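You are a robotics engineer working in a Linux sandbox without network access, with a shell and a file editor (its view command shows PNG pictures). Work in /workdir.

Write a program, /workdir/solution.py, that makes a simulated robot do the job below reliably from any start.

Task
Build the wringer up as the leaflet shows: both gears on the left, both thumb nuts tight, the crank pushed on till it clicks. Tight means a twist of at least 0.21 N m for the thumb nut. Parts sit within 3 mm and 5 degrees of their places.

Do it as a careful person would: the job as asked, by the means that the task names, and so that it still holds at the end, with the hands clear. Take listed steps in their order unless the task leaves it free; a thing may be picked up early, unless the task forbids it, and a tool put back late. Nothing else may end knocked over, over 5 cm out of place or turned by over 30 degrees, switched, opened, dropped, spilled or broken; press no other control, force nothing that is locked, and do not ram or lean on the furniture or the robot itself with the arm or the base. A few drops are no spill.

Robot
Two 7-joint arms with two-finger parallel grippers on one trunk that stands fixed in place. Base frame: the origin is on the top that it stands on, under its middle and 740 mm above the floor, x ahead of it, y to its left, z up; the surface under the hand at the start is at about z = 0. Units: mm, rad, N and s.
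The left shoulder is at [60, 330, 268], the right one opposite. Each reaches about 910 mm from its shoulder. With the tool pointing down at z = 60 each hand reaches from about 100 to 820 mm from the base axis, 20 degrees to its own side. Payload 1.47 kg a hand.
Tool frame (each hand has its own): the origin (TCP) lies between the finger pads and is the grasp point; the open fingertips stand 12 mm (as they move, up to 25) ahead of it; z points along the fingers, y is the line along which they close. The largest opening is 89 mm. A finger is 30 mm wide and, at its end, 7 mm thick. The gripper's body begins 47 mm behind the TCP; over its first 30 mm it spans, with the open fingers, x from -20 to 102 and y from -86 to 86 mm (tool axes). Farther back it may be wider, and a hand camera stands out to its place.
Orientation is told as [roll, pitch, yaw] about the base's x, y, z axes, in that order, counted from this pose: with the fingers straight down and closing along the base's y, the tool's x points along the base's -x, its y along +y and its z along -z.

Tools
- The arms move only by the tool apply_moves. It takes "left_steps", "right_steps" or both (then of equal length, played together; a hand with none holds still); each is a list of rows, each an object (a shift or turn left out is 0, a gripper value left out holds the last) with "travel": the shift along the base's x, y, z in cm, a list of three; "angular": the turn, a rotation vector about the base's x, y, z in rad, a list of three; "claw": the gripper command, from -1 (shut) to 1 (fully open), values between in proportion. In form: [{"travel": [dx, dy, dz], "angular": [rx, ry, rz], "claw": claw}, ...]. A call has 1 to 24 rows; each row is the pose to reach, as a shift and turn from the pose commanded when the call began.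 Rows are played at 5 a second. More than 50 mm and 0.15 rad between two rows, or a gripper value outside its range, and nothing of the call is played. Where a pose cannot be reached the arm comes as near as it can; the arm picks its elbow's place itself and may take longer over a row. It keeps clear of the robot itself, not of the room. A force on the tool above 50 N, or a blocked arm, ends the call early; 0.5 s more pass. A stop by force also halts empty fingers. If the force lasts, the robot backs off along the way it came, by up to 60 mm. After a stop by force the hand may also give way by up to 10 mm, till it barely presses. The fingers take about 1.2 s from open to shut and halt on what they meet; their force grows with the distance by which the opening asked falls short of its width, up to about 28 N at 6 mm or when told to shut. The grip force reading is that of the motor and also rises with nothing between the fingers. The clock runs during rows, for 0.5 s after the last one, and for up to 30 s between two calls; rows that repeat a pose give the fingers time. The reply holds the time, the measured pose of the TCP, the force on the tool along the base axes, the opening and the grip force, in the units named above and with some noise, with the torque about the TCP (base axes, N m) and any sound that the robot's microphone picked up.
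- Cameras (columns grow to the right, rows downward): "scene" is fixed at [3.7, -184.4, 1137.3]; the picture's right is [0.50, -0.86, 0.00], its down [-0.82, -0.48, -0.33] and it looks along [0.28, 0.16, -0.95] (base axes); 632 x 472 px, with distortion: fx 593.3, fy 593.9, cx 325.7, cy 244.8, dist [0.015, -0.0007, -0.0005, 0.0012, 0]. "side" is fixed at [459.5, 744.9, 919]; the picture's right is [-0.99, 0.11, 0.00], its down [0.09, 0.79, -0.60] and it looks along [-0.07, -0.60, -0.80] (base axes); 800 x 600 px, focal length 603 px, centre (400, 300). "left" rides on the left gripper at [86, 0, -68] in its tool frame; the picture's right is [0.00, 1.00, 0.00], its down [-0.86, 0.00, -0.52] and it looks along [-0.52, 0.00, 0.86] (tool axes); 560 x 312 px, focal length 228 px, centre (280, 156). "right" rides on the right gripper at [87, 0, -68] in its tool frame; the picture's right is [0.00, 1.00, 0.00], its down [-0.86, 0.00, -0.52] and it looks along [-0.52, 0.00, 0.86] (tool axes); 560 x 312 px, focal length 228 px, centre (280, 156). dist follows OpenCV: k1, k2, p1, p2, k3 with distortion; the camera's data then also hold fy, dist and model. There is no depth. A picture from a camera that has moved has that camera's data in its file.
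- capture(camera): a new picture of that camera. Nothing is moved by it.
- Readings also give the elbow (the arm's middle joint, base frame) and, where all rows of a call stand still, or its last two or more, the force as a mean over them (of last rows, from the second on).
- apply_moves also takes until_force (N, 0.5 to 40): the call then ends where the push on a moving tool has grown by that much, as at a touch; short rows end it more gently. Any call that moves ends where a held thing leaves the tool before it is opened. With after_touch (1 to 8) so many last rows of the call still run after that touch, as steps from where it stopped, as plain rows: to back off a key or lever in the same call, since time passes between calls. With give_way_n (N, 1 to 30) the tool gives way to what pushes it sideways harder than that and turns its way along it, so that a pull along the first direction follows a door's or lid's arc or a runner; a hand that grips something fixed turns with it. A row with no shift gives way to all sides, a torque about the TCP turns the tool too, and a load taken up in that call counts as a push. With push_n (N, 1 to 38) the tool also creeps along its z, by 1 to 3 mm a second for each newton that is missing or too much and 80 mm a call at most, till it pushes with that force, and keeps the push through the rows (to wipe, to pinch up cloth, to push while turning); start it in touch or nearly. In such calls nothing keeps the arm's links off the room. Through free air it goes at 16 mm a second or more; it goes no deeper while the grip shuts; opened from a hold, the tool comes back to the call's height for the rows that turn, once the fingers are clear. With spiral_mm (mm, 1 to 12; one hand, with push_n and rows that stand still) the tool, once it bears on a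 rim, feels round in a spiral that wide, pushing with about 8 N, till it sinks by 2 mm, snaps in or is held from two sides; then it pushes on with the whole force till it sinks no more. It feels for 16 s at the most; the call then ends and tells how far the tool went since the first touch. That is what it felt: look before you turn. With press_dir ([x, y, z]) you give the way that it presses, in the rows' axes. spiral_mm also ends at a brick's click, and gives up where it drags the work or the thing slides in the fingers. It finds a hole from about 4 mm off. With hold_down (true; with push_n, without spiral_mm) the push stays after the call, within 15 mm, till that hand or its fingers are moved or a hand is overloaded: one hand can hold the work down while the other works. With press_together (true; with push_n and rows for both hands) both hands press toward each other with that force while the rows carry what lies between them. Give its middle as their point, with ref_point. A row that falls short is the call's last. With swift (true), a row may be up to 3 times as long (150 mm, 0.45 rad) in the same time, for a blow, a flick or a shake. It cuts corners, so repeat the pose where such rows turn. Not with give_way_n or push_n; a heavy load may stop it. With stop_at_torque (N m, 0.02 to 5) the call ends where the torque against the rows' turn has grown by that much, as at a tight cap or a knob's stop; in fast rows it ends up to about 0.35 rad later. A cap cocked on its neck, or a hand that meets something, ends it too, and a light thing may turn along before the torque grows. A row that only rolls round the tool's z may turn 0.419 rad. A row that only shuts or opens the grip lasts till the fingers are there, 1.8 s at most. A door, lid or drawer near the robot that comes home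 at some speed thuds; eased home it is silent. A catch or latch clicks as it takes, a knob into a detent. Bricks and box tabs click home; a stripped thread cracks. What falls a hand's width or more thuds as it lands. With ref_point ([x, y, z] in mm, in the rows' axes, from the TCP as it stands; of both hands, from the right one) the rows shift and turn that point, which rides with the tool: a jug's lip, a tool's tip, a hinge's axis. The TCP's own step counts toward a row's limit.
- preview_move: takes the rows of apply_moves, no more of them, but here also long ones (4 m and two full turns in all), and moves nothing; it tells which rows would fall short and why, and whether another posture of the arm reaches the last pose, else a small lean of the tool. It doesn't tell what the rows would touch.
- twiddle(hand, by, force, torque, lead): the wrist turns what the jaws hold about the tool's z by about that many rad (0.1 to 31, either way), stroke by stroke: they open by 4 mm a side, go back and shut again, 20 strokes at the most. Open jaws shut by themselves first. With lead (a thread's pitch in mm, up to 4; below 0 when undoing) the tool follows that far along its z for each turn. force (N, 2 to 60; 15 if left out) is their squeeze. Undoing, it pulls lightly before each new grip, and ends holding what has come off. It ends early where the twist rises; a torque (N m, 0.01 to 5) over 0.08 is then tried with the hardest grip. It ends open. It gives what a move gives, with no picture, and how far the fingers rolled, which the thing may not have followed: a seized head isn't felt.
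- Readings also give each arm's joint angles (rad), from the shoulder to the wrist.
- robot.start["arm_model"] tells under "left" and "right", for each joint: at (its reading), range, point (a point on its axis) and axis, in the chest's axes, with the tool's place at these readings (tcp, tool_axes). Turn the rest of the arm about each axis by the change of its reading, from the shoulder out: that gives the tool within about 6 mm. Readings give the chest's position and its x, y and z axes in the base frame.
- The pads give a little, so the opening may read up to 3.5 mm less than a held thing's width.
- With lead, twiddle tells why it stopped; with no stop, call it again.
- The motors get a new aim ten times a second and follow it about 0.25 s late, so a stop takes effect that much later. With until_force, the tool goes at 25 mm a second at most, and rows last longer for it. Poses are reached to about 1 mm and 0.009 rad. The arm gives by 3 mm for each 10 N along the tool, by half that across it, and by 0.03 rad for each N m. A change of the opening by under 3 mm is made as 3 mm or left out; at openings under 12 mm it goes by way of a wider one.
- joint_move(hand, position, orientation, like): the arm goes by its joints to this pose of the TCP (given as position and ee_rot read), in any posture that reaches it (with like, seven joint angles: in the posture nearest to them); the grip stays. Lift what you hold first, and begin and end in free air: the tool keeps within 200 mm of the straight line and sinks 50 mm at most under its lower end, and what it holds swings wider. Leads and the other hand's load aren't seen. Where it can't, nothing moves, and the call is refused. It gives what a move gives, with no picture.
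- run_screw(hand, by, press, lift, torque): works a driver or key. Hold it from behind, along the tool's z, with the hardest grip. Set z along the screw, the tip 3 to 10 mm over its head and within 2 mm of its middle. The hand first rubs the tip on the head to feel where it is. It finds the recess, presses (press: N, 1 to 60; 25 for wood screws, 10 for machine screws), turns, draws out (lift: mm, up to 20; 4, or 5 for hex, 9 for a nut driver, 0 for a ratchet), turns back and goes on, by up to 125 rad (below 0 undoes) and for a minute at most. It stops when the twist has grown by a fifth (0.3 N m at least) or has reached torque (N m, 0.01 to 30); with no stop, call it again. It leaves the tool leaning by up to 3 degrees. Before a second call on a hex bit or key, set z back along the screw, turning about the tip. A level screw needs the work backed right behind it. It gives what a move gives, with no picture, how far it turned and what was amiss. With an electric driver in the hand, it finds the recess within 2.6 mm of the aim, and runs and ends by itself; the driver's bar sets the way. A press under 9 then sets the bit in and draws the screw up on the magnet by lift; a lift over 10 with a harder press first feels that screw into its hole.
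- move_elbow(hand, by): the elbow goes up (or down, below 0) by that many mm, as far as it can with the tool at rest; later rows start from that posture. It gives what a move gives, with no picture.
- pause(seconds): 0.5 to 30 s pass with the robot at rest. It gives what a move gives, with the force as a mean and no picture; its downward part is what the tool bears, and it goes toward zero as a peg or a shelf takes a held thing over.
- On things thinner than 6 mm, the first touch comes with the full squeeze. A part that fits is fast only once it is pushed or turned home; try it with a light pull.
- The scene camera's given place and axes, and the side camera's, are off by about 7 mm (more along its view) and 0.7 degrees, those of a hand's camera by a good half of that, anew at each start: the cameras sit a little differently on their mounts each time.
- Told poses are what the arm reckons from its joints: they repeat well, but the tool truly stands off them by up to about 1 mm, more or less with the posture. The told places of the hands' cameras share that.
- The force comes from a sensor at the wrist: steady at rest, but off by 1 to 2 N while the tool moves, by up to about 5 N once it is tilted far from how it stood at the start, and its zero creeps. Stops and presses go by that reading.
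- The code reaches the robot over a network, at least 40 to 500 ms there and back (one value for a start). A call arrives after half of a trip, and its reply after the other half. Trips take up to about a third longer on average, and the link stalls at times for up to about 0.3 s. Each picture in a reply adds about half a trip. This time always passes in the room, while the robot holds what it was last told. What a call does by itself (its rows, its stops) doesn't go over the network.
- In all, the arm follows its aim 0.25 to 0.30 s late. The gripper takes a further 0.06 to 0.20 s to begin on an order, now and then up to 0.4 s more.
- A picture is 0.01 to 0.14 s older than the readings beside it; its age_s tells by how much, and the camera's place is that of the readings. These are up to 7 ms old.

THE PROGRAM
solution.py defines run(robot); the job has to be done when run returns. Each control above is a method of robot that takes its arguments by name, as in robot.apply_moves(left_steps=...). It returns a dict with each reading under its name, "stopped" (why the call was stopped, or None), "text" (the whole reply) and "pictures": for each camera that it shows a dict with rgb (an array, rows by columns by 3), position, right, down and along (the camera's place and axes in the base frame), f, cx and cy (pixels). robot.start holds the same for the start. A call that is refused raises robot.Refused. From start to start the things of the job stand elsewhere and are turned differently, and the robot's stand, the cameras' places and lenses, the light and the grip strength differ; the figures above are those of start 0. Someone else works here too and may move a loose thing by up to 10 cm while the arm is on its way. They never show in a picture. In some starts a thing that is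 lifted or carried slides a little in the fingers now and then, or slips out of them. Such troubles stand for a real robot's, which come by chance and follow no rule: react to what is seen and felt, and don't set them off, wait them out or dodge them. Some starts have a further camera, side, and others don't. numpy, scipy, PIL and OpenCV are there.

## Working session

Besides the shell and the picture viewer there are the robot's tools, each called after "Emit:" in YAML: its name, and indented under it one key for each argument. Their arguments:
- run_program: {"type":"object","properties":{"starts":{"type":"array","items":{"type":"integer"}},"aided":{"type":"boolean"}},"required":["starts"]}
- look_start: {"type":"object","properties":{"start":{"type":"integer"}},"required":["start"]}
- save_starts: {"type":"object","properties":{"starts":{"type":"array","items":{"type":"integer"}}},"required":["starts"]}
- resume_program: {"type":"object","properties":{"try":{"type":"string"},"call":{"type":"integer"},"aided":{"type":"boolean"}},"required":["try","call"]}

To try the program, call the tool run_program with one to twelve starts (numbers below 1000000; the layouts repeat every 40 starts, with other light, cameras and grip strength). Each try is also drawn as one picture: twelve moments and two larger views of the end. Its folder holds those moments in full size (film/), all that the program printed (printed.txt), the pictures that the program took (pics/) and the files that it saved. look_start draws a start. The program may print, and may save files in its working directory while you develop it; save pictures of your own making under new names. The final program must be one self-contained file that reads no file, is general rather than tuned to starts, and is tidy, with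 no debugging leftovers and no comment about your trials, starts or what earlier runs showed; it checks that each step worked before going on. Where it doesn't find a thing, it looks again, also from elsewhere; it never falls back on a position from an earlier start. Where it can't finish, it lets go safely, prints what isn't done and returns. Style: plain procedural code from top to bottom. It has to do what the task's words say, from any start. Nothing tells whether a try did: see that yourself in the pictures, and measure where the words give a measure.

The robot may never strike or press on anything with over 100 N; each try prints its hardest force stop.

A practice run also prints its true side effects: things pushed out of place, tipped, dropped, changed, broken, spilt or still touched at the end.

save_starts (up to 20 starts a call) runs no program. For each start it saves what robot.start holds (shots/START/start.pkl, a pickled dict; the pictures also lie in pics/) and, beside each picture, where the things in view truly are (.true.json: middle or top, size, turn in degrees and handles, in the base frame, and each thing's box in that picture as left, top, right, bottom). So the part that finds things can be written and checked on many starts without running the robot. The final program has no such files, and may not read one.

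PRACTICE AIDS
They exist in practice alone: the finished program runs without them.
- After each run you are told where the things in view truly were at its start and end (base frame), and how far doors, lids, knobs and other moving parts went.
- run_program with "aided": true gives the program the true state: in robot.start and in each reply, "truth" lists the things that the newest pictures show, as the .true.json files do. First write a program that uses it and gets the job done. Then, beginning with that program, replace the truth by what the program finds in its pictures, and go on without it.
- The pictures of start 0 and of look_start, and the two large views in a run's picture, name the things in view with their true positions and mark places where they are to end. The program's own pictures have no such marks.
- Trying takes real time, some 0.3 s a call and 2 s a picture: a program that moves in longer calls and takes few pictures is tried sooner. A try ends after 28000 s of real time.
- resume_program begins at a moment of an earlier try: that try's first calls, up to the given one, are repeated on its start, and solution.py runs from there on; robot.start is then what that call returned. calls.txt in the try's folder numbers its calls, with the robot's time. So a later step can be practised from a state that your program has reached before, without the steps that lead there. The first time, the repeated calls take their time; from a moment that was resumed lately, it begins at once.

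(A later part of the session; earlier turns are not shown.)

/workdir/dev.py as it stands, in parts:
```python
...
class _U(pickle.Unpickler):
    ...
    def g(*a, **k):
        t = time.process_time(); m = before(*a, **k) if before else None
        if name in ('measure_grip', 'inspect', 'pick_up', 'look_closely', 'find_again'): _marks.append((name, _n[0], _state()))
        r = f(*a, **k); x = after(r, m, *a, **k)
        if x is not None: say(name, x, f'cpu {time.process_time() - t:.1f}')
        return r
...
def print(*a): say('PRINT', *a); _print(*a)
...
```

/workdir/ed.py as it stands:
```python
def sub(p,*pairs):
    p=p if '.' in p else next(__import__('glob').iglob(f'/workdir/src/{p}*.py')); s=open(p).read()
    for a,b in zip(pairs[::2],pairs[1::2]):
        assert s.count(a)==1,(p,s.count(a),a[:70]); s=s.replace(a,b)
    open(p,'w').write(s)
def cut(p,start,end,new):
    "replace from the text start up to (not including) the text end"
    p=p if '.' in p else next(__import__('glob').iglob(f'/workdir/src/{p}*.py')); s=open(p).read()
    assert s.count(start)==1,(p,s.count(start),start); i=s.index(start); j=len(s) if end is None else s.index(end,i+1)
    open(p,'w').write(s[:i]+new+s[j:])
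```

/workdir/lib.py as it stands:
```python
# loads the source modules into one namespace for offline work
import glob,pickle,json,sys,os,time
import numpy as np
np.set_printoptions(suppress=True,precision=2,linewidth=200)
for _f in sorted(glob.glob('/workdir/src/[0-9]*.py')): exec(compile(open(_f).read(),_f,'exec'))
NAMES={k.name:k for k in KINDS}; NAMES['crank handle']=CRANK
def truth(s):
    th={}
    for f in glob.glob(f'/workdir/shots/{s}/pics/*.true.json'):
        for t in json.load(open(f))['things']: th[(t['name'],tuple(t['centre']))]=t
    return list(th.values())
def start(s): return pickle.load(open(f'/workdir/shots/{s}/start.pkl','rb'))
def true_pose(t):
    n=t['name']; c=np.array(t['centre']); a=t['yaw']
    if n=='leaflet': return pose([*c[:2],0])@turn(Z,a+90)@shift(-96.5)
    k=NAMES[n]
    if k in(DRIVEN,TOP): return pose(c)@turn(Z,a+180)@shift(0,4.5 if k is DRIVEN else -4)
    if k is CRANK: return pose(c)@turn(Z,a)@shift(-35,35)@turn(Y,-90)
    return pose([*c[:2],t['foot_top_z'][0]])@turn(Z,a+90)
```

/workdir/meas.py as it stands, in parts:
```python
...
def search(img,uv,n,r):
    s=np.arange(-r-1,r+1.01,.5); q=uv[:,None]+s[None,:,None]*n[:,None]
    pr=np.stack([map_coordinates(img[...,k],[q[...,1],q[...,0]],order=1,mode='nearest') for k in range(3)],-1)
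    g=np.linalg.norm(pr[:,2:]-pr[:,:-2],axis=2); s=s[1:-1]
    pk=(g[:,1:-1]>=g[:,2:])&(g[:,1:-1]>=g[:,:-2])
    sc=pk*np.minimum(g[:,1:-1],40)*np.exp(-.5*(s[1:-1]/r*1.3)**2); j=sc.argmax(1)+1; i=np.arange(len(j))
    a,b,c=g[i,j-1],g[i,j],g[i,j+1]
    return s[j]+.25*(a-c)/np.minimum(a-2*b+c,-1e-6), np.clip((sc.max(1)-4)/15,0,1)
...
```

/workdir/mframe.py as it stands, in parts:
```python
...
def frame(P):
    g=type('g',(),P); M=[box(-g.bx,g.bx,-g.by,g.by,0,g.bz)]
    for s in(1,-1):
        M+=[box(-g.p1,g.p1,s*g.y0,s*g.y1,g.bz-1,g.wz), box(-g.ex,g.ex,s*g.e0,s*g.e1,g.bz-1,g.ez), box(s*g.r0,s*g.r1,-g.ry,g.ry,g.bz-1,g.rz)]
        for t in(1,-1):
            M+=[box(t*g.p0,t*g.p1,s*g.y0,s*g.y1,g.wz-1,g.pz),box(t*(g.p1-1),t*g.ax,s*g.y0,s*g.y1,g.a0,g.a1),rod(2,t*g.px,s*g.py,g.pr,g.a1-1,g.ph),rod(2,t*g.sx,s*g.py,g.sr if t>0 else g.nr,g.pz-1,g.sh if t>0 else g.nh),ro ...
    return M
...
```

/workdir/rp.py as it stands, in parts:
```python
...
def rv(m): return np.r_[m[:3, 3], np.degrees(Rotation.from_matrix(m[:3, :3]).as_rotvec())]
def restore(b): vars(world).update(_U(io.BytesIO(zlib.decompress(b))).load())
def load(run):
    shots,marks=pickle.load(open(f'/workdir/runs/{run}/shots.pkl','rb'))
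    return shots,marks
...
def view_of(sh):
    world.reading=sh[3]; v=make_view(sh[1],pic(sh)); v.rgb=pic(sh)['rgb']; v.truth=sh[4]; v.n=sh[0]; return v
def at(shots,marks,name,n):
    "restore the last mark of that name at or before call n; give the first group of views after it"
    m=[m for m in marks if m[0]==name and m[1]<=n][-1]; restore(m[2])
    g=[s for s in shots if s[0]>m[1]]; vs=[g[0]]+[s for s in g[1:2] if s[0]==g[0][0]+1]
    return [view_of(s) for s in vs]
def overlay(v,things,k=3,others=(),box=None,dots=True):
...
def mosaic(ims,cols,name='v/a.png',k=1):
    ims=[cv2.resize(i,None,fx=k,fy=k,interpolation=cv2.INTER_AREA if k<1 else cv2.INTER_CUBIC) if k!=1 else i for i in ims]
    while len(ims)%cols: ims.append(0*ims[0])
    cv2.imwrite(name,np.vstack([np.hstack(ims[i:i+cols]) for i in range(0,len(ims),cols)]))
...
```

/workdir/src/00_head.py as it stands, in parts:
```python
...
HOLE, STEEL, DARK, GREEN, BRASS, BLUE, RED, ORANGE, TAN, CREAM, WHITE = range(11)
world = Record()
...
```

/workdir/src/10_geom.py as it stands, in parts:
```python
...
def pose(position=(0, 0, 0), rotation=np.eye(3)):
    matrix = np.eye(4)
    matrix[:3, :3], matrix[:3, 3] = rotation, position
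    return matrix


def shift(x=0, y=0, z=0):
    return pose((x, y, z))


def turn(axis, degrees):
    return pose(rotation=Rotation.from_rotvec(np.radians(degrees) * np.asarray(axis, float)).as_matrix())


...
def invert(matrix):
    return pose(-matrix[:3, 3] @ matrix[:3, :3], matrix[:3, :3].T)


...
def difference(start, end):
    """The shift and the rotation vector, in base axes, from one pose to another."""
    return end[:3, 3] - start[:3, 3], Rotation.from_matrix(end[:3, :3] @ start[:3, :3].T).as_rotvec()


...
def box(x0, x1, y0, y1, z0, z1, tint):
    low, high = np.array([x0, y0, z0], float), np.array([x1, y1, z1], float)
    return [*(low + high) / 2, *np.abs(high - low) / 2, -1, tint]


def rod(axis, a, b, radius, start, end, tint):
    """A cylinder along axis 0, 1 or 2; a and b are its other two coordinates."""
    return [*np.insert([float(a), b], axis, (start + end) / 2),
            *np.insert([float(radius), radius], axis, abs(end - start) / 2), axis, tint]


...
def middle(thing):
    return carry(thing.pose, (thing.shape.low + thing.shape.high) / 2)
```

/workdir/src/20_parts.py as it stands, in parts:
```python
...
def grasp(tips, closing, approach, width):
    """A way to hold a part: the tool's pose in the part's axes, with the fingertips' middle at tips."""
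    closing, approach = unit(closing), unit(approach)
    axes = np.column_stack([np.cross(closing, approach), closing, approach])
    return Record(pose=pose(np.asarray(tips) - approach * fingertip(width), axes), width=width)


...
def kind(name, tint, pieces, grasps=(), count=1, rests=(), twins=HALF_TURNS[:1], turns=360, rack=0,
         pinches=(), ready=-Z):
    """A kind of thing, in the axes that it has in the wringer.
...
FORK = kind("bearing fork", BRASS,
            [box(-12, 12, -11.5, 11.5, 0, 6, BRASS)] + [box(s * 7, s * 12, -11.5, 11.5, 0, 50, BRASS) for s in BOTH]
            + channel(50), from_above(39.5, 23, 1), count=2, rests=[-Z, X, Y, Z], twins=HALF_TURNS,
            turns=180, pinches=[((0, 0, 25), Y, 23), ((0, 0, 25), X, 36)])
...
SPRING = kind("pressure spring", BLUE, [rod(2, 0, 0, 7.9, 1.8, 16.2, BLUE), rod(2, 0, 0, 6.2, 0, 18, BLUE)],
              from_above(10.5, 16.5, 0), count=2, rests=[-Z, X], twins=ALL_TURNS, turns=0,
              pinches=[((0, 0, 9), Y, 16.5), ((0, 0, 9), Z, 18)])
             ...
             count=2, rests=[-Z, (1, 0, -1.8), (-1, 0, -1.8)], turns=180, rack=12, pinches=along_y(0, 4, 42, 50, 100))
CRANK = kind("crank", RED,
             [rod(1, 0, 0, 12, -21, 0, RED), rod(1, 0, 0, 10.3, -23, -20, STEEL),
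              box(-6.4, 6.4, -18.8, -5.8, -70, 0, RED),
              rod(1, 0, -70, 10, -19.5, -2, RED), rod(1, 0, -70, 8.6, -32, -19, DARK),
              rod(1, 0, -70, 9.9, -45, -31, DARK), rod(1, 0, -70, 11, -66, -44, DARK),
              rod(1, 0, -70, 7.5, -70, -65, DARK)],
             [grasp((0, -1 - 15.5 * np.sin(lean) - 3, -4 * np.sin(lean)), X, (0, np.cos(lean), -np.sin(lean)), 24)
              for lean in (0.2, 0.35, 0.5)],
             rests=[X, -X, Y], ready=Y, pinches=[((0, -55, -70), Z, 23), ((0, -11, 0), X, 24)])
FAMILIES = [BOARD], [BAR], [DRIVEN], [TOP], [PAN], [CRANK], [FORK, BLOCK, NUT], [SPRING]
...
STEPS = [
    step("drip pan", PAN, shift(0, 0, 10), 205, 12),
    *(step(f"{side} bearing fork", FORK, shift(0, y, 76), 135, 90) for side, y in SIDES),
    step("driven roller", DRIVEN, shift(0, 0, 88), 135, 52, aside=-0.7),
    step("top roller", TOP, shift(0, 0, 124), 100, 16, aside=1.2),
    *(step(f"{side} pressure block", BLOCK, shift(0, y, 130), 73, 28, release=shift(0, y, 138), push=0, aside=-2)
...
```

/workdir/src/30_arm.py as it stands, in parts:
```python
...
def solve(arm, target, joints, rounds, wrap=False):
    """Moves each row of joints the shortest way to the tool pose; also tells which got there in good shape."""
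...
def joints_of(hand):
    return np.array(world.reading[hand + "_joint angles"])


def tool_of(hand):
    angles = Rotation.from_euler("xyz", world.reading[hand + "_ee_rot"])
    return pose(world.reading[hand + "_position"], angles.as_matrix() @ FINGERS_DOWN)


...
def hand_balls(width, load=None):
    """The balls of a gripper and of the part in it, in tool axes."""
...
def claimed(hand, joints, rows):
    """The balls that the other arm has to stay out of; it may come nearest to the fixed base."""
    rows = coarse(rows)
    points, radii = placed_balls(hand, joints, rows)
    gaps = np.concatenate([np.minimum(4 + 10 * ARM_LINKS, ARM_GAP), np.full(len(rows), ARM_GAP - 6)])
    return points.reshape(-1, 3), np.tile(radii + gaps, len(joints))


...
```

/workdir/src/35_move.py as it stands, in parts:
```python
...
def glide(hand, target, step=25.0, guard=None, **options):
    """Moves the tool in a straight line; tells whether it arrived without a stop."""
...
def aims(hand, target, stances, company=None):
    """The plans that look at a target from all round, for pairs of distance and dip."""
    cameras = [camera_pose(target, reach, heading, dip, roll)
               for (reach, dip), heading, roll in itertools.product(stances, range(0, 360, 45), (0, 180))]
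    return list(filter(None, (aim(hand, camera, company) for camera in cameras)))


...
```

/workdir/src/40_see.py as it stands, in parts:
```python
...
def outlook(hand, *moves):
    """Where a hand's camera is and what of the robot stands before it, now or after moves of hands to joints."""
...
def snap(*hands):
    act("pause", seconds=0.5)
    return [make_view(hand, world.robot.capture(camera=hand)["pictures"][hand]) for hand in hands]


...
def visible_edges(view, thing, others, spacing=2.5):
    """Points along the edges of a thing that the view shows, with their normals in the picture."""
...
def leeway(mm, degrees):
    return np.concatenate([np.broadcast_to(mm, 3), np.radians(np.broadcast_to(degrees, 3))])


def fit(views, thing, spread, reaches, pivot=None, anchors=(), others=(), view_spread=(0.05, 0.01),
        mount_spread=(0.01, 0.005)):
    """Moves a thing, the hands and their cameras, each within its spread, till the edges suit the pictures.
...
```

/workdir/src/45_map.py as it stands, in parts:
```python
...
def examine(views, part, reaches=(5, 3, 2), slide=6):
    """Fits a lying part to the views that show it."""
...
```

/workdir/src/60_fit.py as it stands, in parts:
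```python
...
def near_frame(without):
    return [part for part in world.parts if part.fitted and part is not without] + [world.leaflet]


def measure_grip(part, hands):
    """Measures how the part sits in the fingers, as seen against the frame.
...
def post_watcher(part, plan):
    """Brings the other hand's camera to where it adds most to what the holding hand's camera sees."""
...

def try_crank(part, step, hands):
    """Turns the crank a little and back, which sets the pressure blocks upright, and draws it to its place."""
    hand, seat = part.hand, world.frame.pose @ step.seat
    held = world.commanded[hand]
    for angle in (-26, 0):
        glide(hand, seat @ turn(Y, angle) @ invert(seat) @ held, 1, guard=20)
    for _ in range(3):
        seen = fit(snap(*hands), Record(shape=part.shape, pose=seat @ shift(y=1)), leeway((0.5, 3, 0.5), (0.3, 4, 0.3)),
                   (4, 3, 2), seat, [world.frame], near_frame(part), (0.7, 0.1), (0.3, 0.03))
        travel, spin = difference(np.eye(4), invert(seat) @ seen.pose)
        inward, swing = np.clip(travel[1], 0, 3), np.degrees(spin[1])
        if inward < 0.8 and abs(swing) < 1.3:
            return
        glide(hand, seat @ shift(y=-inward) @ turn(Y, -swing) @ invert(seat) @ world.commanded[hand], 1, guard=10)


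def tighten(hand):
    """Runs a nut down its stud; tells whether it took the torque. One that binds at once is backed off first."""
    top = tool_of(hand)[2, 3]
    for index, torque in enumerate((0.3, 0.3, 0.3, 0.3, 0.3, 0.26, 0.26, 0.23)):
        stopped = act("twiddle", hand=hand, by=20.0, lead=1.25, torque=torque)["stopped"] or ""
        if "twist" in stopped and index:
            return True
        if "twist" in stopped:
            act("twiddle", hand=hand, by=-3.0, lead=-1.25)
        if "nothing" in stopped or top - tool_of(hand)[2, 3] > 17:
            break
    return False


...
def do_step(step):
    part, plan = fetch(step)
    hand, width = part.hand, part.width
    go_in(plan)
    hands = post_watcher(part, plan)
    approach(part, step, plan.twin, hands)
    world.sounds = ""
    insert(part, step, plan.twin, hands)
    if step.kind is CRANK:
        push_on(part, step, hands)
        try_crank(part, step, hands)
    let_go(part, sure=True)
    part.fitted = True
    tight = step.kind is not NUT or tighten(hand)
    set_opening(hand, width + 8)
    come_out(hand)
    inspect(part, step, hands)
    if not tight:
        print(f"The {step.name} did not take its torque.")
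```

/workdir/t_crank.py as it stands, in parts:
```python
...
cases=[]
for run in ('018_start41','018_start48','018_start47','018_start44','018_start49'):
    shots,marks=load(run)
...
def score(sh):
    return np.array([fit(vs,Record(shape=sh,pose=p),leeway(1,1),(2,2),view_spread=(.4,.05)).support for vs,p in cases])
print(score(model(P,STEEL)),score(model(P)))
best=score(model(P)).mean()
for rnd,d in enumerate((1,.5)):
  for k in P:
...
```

```bash
cd /workdir && python3 - <<'E'
import re,glob,collections,numpy as np
d=collections.defaultdict(list); mg=collections.defaultdict(list); ins=collections.defaultdict(list)
for f in glob.glob('runs/018*/log.txt')+glob.glob('runs/015*/log.txt'):
    step=None
    for l in open(f):
        m=re.search(r'===== (.*)',l)
        if m: step=m[1].replace('left ','').replace('right ','').replace('near ','').replace('far ','')
        m=re.search(r'identify (\d) views at \[.*?\]: ([a-z ]+) ([\d.]+)',l)
        if m and float(m[3])>.3: d[m[2],m[1]].append(float(m[3]))
        m=re.search(r'measure_grip \d sup ([\d.]+)',l)
        if m: mg[step].append(float(m[1]))
        m=re.search(r'inspect .* sup ([\d.]+)',l)
        if m: ins[step].append(float(m[1]))
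for n,D in (('identify',d),('mg',mg),('inspect',ins)):
    print(n)
    for k in sorted(D): print('  ',k,len(D[k]),np.percentile(D[k],[0,10,50,90]).round(2))
E
sed -i 's/^P=dict.*/P=dict(hr=12,hl=20,cr=8.3,cl=23,aw=7.4,a0=18.8,a1=5.8,br=11.5,b0=19.5,b1=2,r1=9.1,r2=9.4,r3=11,r4=8,l3=66,l4=69.5,L=69)/; s/enumerate((1,.5))/enumerate((1,.5,.5,.25))/; s/leeway(1,1),(2,2)/leeway(1,1),(3,2,2)/' t_crank.py; python3 t_crank.py
```

```text
identify
   ('bearing fork', '1') 25 [0.62 0.67 0.77 0.82]
   ('bearing fork', '2') 25 [0.74 0.76 0.81 0.86]
   ('bearing fork', '3') 1 [0.76 0.76 0.76 0.76]
   ('crank', '1') 91 [0.37 0.41 0.53 0.83]
   ('crank', '2') 75 [0.31 0.32 0.56 0.81]
   ('crank', '3') 20 [0.61 0.63 0.7  0.77]
   ('drip pan', '1') 12 [0.36 0.84 0.87 0.91]
   ('drip pan', '2') 3 [0.77 0.79 0.86 0.87]
   ('driven roller', '1') 12 [0.89 0.9  0.92 0.95]
   ('feed board', '1') 28 [0.91 0.98 0.98 0.99]
   ('pressure block', '1') 33 [0.61 0.84 0.92 0.95]
   ('pressure block', '2') 6 [0.78 0.82 0.87 0.9 ]
   ('pressure spring', '1') 27 [0.79 0.85 0.93 0.93]
   ('pressure spring', '2') 4 [0.9  0.91 0.93 0.94]
   ('thumb nut', '1') 31 [0.71 0.77 0.92 0.96]
   ('thumb nut', '2') 6 [0.82 0.82 0.86 0.88]
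   ('top bar', '1') 12 [0.72 0.8  0.9  0.95]
   ('top bar', '2') 4 [0.87 0.87 0.89 0.91]
   ('top roller', '1') 12 [0.8  0.83 0.87 0.9 ]
   ('top roller', '2') 5 [0.84 0.84 0.86 0.89]
mg
   bearing fork 54 [0.77 0.82 0.9  0.95]
   crank 35 [0.47 0.5  0.61 0.76]
   drip pan 26 [0.8  0.82 0.88 0.94]
   driven roller 24 [0.82 0.88 0.92 0.97]
   feed board 46 [0.85 0.92 0.97 0.99]
   pressure block 55 [0.64 0.72 0.8  0.87]
   spring 46 [0.2  0.42 0.57 0.78]
   thumb nut 45 [0.65 0.74 0.85 0.92]
   top bar 22 [0.81 0.86 0.9  0.98]
   top roller 23 [0.79 0.81 0.87 0.9 ]
inspect
   bearing fork 22 [0.42 0.43 0.64 0.8 ]
   crank 10 [0.42 0.6  0.65 0.69]
   drip pan 11 [0.8  0.87 0.89 0.93]
   driven roller 11 [0.95 0.96 0.97 0.98]
   feed board 22 [0.84 0.87 0.91 0.98]
   pressure block 22 [0.7  0.76 0.86 0.9 ]
   spring 22 [0.59 0.7  0.82 0.89]
   thumb nut 22 [0.58 0.66 0.74 0.84]
   top bar 11 [0.91 0.92 0.93 0.96]
   top roller 11 [0.82 0.86 0.88 0.93]
15
[0.91 0.83 0.84 0.79 0.88 0.95 0.84 0.86 0.85 0.75 0.86 0.9  0.83 0.79 0.86] [0.93 0.83 0.84 0.79 0.88 0.95 0.88 0.86 0.86 0.78 0.86 0.9  0.86 0.79 0.86]
0.8647733015135034 {'hr': 12, 'hl': 20, 'cr': 9.3, 'cl': 23, 'aw': 7.4, 'a0': 18.8, 'a1': 5.8, 'br': 11.5, 'b0': 19.5, 'b1': 2, 'r1': 9.1, 'r2': 9.4, 'r3': 11, 'r4': 7, 'l3': 67, 'l4': 69.5, 'L': 69}
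0.8658278831283847 {'hr': 12, 'hl': 20.5, 'cr': 9.3, 'cl': 23, 'aw': 7.4, 'a0': 18.8, 'a1': 5.8, 'br': 11.5, 'b0': 19.5, 'b1': 2, 'r1': 9.1, 'r2': 9.4, 'r3': 11, 'r4': 7, 'l3': 67, 'l4': 69.5, 'L': 69}
0.8658278831283847 {'hr': 12, 'hl': 20.5, 'cr': 9.3, 'cl': 23, 'aw': 7.4, 'a0': 18.8, 'a1': 5.8, 'br': 11.5, 'b0': 19.5, 'b1': 2, 'r1': 9.1, 'r2': 9.4, 'r3': 11, 'r4': 7, 'l3': 67, 'l4': 69.5, 'L': 69}
0.873696499202876 {'hr': 11.8, 'hl': 20.5, 'cr': 9.3, 'cl': 22.8, 'aw': 7.2, 'a0': 18.8, 'a1': 5.8, 'br': 11.5, 'b0': 19.5, 'b1': 2, 'r1': 9.1, 'r2': 9.4, 'r3': 11.2, 'r4': 7, 'l3': 67, 'l4': 69.5, 'L': 69}
[0.93 0.89 0.86 0.8  0.91 0.96 0.88 0.9  0.88 0.78 0.86 0.9  0.85 0.81 0.89]
```

```bash
cd /workdir && python3 - <<'E'
from ed import *
cut('20','CRANK = kind(','             [grasp((0, -1 - 15.5','''CRANK = kind("crank", RED,
             [rod(1, 0, 0, 12, -20.5, 0, RED), rod(1, 0, 0, 9.3, -23, -19.5, RED),
              box(-7.3, 7.3, -18.8, -5.8, -69, 0, RED), rod(1, 0, -69, 11.5, -19.5, -2, RED),
              rod(1, 0, -69, 9.3, -45, -19, DARK), rod(1, 0, -69, 11.2, -67, -44, DARK),
              rod(1, 0, -69, 7, -69.5, -66, DARK)],
''')
sub('20','((0, -55, -70), Z, 23)','((0, -55, -69), Z, 23)')
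E
python3 - <<'E'
from rp import *
ims=[]
for run in ('018_start41','018_start48','018_start47'):
    shots,marks=load(run)
    for m in [m for m in marks if m[0]=='pick_up']:
        restore(m[2]); g=[s for s in shots if s[0]>m[1]][:2]; v=view_of(g[1])
        tool=v.tool[:3,3]; p=min((p for p in world.parts if not p.fitted),key=lambda p:np.linalg.norm(middle(p)[:2]-tool[:2]))
        if p.kind in (FORK,SPRING):
            examine([v],p,(8,5,3,2)); im=overlay(v,[p],5,[world.frame],box=(480,480)); cv2.putText(im,f'{run[-2:]} {v.n} {p.support:.2f}',(5,20),0,.7,(0,0,255),2); ims.append(im)
mosaic(ims[:12],4)
E
```

```text
(no output)
```

View /workdir/v/a.png

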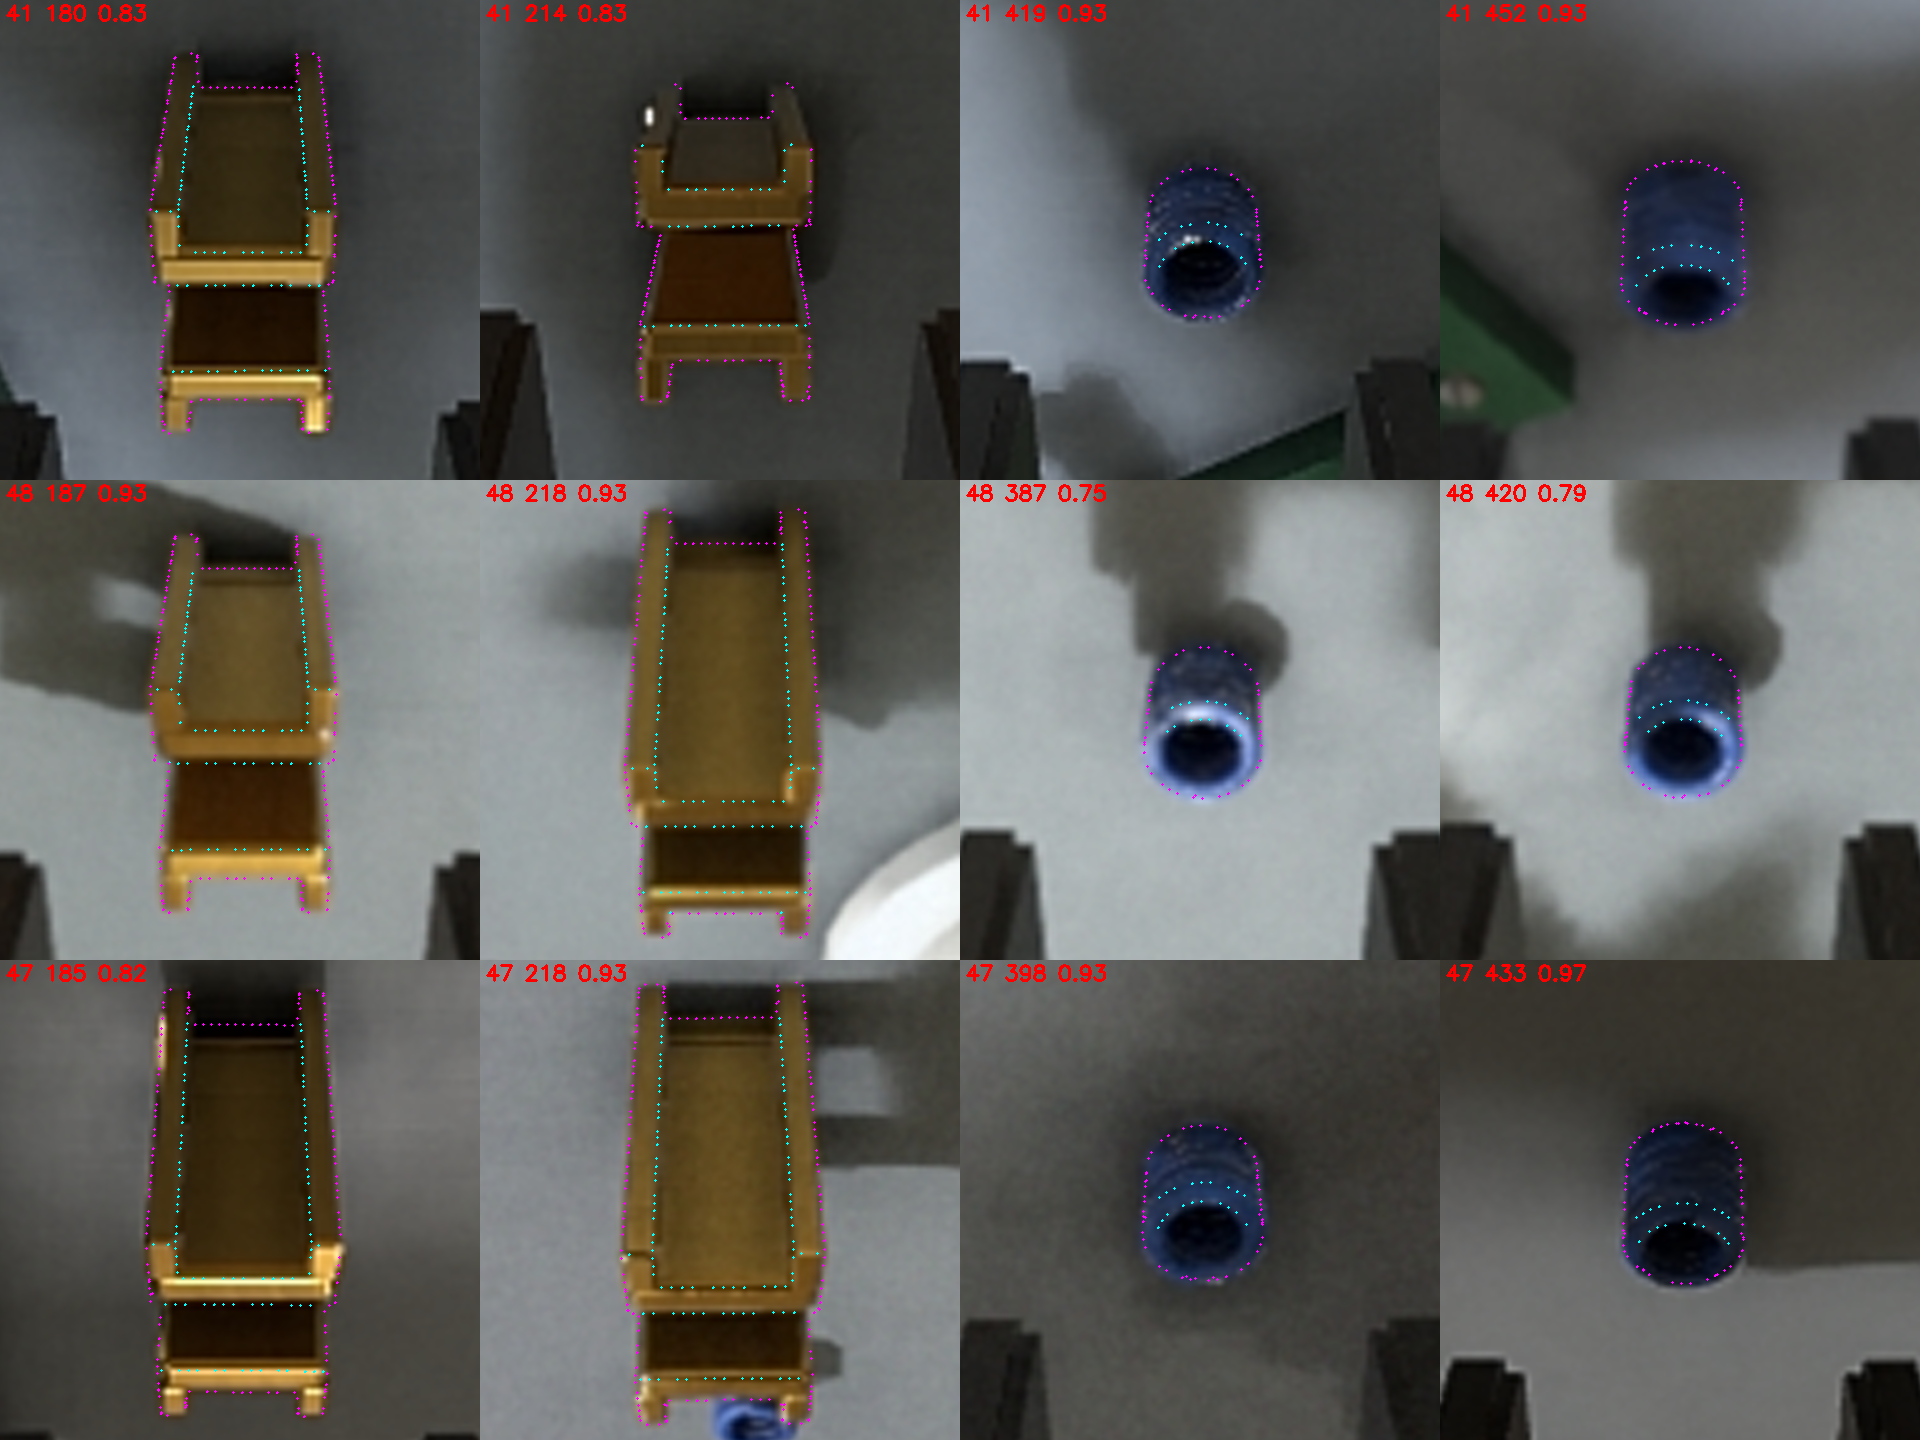

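```bash
cd /workdir && python3 - <<'E'
from ed import *
cut('60','def try_crank(','def tighten(','''def crank_offset(part, hands, hub, spread):
    """How the crank is seen to stand off a pose, about whose hub it may have swung far."""
    views = snap(*hands)
    results = [fit(views, Record(shape=part.shape, pose=hub @ turn(Y, swing)), spread, (7, 4, 3, 2), hub,
                   [world.frame], near_frame(part), (0.7, 0.1), (0.3, 0.03)) for swing in (0, 14, -14, 28, -28, 42, -42)]
    best = max(results, key=lambda result: result.support + 0.05 * (result is results[0]))
    travel, spin = difference(np.eye(4), invert(hub) @ best.pose)
    return travel[1], np.degrees(spin[1])


def try_crank(part, step, hands):
    """Turns the crank a little and back, which sets the pressure blocks upright, and draws it to its place."""
    hand, seat = part.hand, world.frame.pose @ step.seat
    held = world.commanded[hand]
    for angle in (-26, 0):
        glide(hand, seat @ turn(Y, angle) @ invert(seat) @ held, 1, guard=20)
    for _ in range(4):
        inward, swing = crank_offset(part, hands, seat, leeway((0.7, 3, 0.7), (0.5, 6, 0.5)))
        if inward < 0.8 and abs(swing) < 1.3:
            return
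        back = seat @ shift(y=-np.clip(inward, 0, 3)) @ turn(Y, -swing) @ invert(seat)
        glide(hand, back @ world.commanded[hand], 1, guard=10)


''')
sub('60','''    hands = post_watcher(part, plan)
''','''    hands = post_watcher(part, plan)
    if step.kind is CRANK:
        swing = crank_offset(part, hands, tool_of(hand) @ part.grip, leeway((0.7, 3, 3), (4, 6, 0.7)))[1]
        part.grip = part.taken = part.taken @ turn(Y, swing)
''')
E
cat > t_cr2.py <<'E'
from rp import *
for run in sys.argv[1:]:
    shots,marks=load(run); print(run)
    ms=[m for m in marks if m[0]=='measure_grip']; last=[m for m in marks if m[0]=='pick_up'][-1][1]; ms=[m for m in ms if m[1]>last]
    vs=at(shots,marks,'measure_grip',ms[0][1]); p=held(); snap=lambda *h: vs
    sw=crank_offset(p,None,tool_of(p.hand)@p.grip,leeway((0.7,3,3),(4,6,.7))); print(' in hand',np.round(sw,1)); taken=p.taken@turn(Y,sw[1]); grip=taken
    for m in ms:
        vs=at(shots,marks,'measure_grip',m[1]); p=held(); p.taken,p.grip=taken,grip; measure_grip(p,None); grip=p.grip; print('   mg',round(p.support,2),rv(invert(world.frame.pose)@p.pose))
    ins=[m for m in marks if m[0]=='inspect'][-1][1]; g=[s for s in shots if ms[-1][1]+4<s[0]<ins+4]
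    for a,b in zip(g[::2],g[1::2]):
        vs=[view_of(a),view_of(b)]; print('  ',a[0],np.round(crank_offset(p,None,world.frame.pose@STEPS[-1].seat,leeway((0.7,3,.7),(.5,6,.5))),1), (invert(world.frame.pose)@tool_of(p.hand))[:3,3])
E
python3 t_cr2.py 018_start{41,48,44,47,49}
```

```text
018_start41Traceback (most recent call last):
  File "/workdir/t_cr2.py", line 6, in <module>
    sw=crank_offset(p,None,tool_of(p.hand)@p.grip,leeway((0.7,3,3),(4,6,.7))); print(' in hand',np.round(sw,1)); taken=p.taken@turn(Y,sw[1]); grip=taken
  File "/workdir/src/60_fit.py", line 158, in crank_offset
    views = snap(*hands)
TypeError: lib.snap() argument after * must be an iterable, not NoneType
```

```bash
cd /workdir && sed -i 's/^from rp import \*/from rp import *\nimport lib/; s/; snap=lambda/; lib.snap=lambda/; s/p,None/p,()/g' t_cr2.py && python3 t_cr2.py 018_start{41,48,44,47,49}
```

```text
018_start41
 in hand [  3.7 -22.6]
   mg 0.7 [  -0.57 -190.71   88.59    5.9   -22.38   -2.57]
   mg 0.69 [   0.29 -194.19   87.54   -1.59  -21.5    -0.45]
   mg 0.68 [   0.9  -150.87   89.14   -1.39  -23.25    0.49]
   mg 0.69 [   0.12 -150.29   89.39   -0.5   -22.34   -0.2 ]
   768 [  1.5 -24.1] [   1.65 -156.24  101.59]
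   773 [  1.6 -23.3] [   1.45 -156.24  101.79]
   776 [  1.7 -23.2] [   1.45 -156.24  101.79]
   782 [  1.8 -23.2] [   1.21 -226.74  102.37]
018_start48
 in hand [-0.7 -0.7]
   mg 0.65 [   0.18 -194.34   87.17    1.07   -0.32   -0.09]
   mg 0.54 [   0.12 -150.3    87.87   -0.71   -0.81   -0.38]
   mg 0.55 [   0.4  -149.49   86.12   -2.86   -1.4    -1.05]
   744 [ 1.3 -1. ] [   0.71 -154.     98.79]
   749 [ 1.7 -0.4] [   1.11 -153.4    98.99]
   752 [ 1.3 -0.4] [   1.11 -153.5    98.99]
   758 [ 1.4 -0.4] [   0.69 -227.4    99.35]
018_start44
 in hand [ 0.1 29.2]
   mg 0.54 [  -0.68 -197.01   95.51    4.92   29.6     0.78]
   mg 0.54 [   0.18 -195.17   84.27  -13.14   29.11   -3.86]
   mg 0.48 [   0.93 -150.03   84.38  -12.97   29.1    -3.64]
   mg 0.48 [   0.12 -151.08   83.42  -13.78   28.75   -3.56]
   mg 0.46 [  -0.02 -150.28   83.33  -12.68   29.41   -3.73]
   mg 0.51 [   0.33 -149.78   88.62    0.36   29.31    0.2 ]
   770 [1.4 4.8] [   2.41 -151.79   88.03]
   775 [1.6 4.7] [   2.51 -151.79   88.43]
   779 [1.8 4.5] [   2.41 -151.99   88.33]
   783 [-0.2  7.3] [   2.11 -153.39   88.23]
   787 [-0.9  2.5] [   1.71 -154.19   88.43]
   793 [-1.5  5.5] [   2.09 -225.29   88.15]
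018_start47
 in hand [-1.8  0.1]
   mg 0.79 [  -0.04 -195.66   88.24    1.46   -0.03    0.47]
   mg 0.75 [  -0.16 -150.15   88.95    0.77   -0.12    0.03]
   746 [ 1.4 -0.3] [   0.38 -150.37   97.95]
   751 [ 1.2 -0.4] [  -0.12 -150.67   97.85]
   755 [0.8 0.1] [   0.18 -151.07   97.95]
   759 [0.2 0.3] [   0.48 -151.47   97.95]
   762 [-0.1  0.6] [   0.48 -151.77   97.95]
   768 [0.4 0.4] [  -0.61 -227.17   98.76]
018_start49
 in hand [-1.7  0. ]
   mg 0.79 [  -0.44 -195.89   89.05    1.96    0.17    0.62]
   mg 0.67 [  -0.23 -149.97   88.5     0.68   -0.64   -0.18]
   800 [ 1.8 -1. ] [   1.02 -149.23   92.92]
   805 [ 1.4 -2.2] [   0.52 -149.13   92.72]
   809 [0.4 0.1] [   1.12 -150.63   92.72]
   812 [0.2 0.1] [   1.12 -150.83   92.72]
   818 [ 0.3 -0.9] [   0.79 -225.83   93.13]
```

```bash
cd /workdir && python3 - <<'E'
from rp import *
ims=[]
for run in ('018_start44','018_start48'):
    shots,marks=load(run)
    last=[m for m in marks if m[0]=='pick_up'][-1][1]; ms=[m for m in marks if m[0]=='measure_grip' and m[1]>last]
    for m in (ms[0],ms[-1]):
        vs=at(shots,marks,'measure_grip',m[1]); p=held(); p.pose=tool_of(p.hand)@p.grip
        for v in vs:
            im=overlay(v,[p],3,[world.frame],box=(480,480)); cv2.putText(im,str(v.n),(5,20),0,.7,(0,0,255),2); ims.append(im)
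    ins=[m for m in marks if m[0]=='inspect'][-1][1]; p.pose=world.frame.pose@STEPS[-1].seat
    for s in [s for s in shots if s[0]<ins+4][-4:]:
        v=view_of(s); im=overlay(v,[p],3,[world.frame],box=(480,480)); cv2.putText(im,str(v.n),(5,20),0,.7,(0,0,255),2); ims.append(im)
mosaic(ims,4,k=.8)
E
```

```text
(no output)
```

View /workdir/v/a.png

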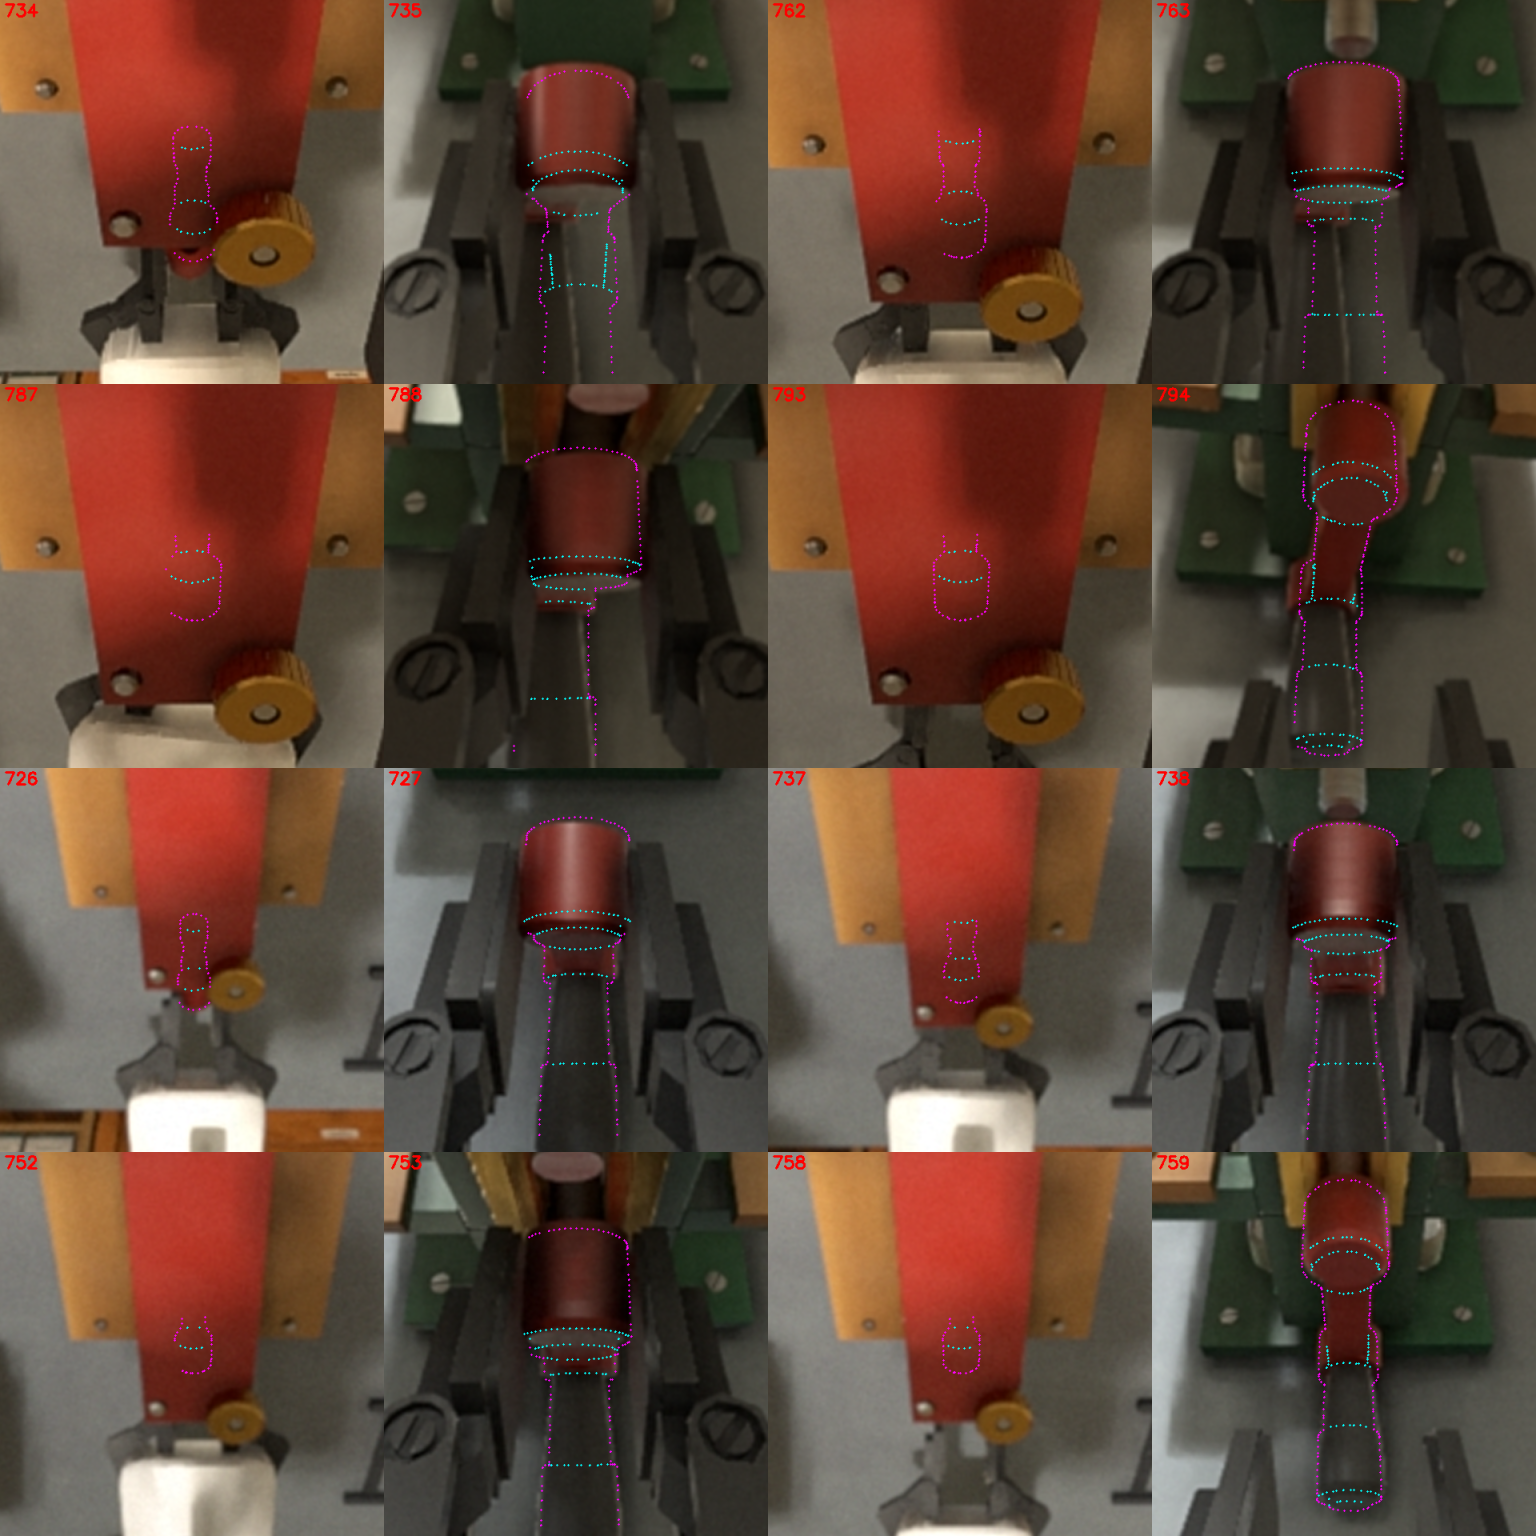

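```bash
cd /workdir && cat > x1.py <<'E'
from rp import *
import lib
for run in ('018_start44','018_start48'):
    shots,marks=load(run)
    last=[m for m in marks if m[0]=='pick_up'][-1][1]; ms=[m for m in marks if m[0]=='measure_grip' and m[1]>last]
    vs=at(shots,marks,'measure_grip',ms[0][1]); part=held(); hand=part.hand; step=STEPS[-1]
    path=world.way_out[hand]; j=joints_of(hand)[None]; track=[]
    for t in path: j,g=solve(world.arms[hand],t,j,10); track.append(j[0])
    track=np.array(track)
    company=claimed(hand,track,hand_balls(part.width+20,part)); h=Record(shape=part.shape,pose=path[2]@part.grip)
    for st in itertools.product((220,300,420,520),(12,30,50,70)):
        out=[]
        for w in aims('left',middle(h),[st],company):
            v=outlook('left',(hand,track[2]),('left',w.track[0])); e=visible_edges(v,h,[world.frame,*near_frame(part)])
            if e.contour.sum()>3: out.append(((v.camera[:3,3]-middle(h)).round().tolist(),int(e.contour.sum())))
        print(run,st,out)
E
python3 x1.py
```

```text
018_start44 (220, 12) []
018_start44 (220, 30) []
018_start44 (220, 50) []
018_start44 (220, 70) []
018_start44 (300, 12) []
018_start44 (300, 30) []
018_start44 (300, 50) []
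018_start44 (300, 70) [([0.0, 103.0, 282.0], 44)]
018_start44 (420, 12) []
018_start44 (420, 30) []
018_start44 (420, 50) []
018_start44 (420, 70) [([0.0, 144.0, 395.0], 29)]
018_start44 (520, 12) []
018_start44 (520, 30) []
018_start44 (520, 50) []
018_start44 (520, 70) [([0.0, 178.0, 489.0], 24), ([-126.0, 126.0, 489.0], 25)]
018_start48 (220, 12) []
018_start48 (220, 30) []
018_start48 (220, 50) []
018_start48 (220, 70) []
018_start48 (300, 12) []
018_start48 (300, 30) []
018_start48 (300, 50) []
018_start48 (300, 70) [([0.0, 103.0, 282.0], 44)]
018_start48 (420, 12) []
018_start48 (420, 30) []
018_start48 (420, 50) []
018_start48 (420, 70) [([-0.0, 144.0, 395.0], 29)]
018_start48 (520, 12) []
018_start48 (520, 30) []
018_start48 (520, 50) []
018_start48 (520, 70) [([0.0, 178.0, 489.0], 25)]
```

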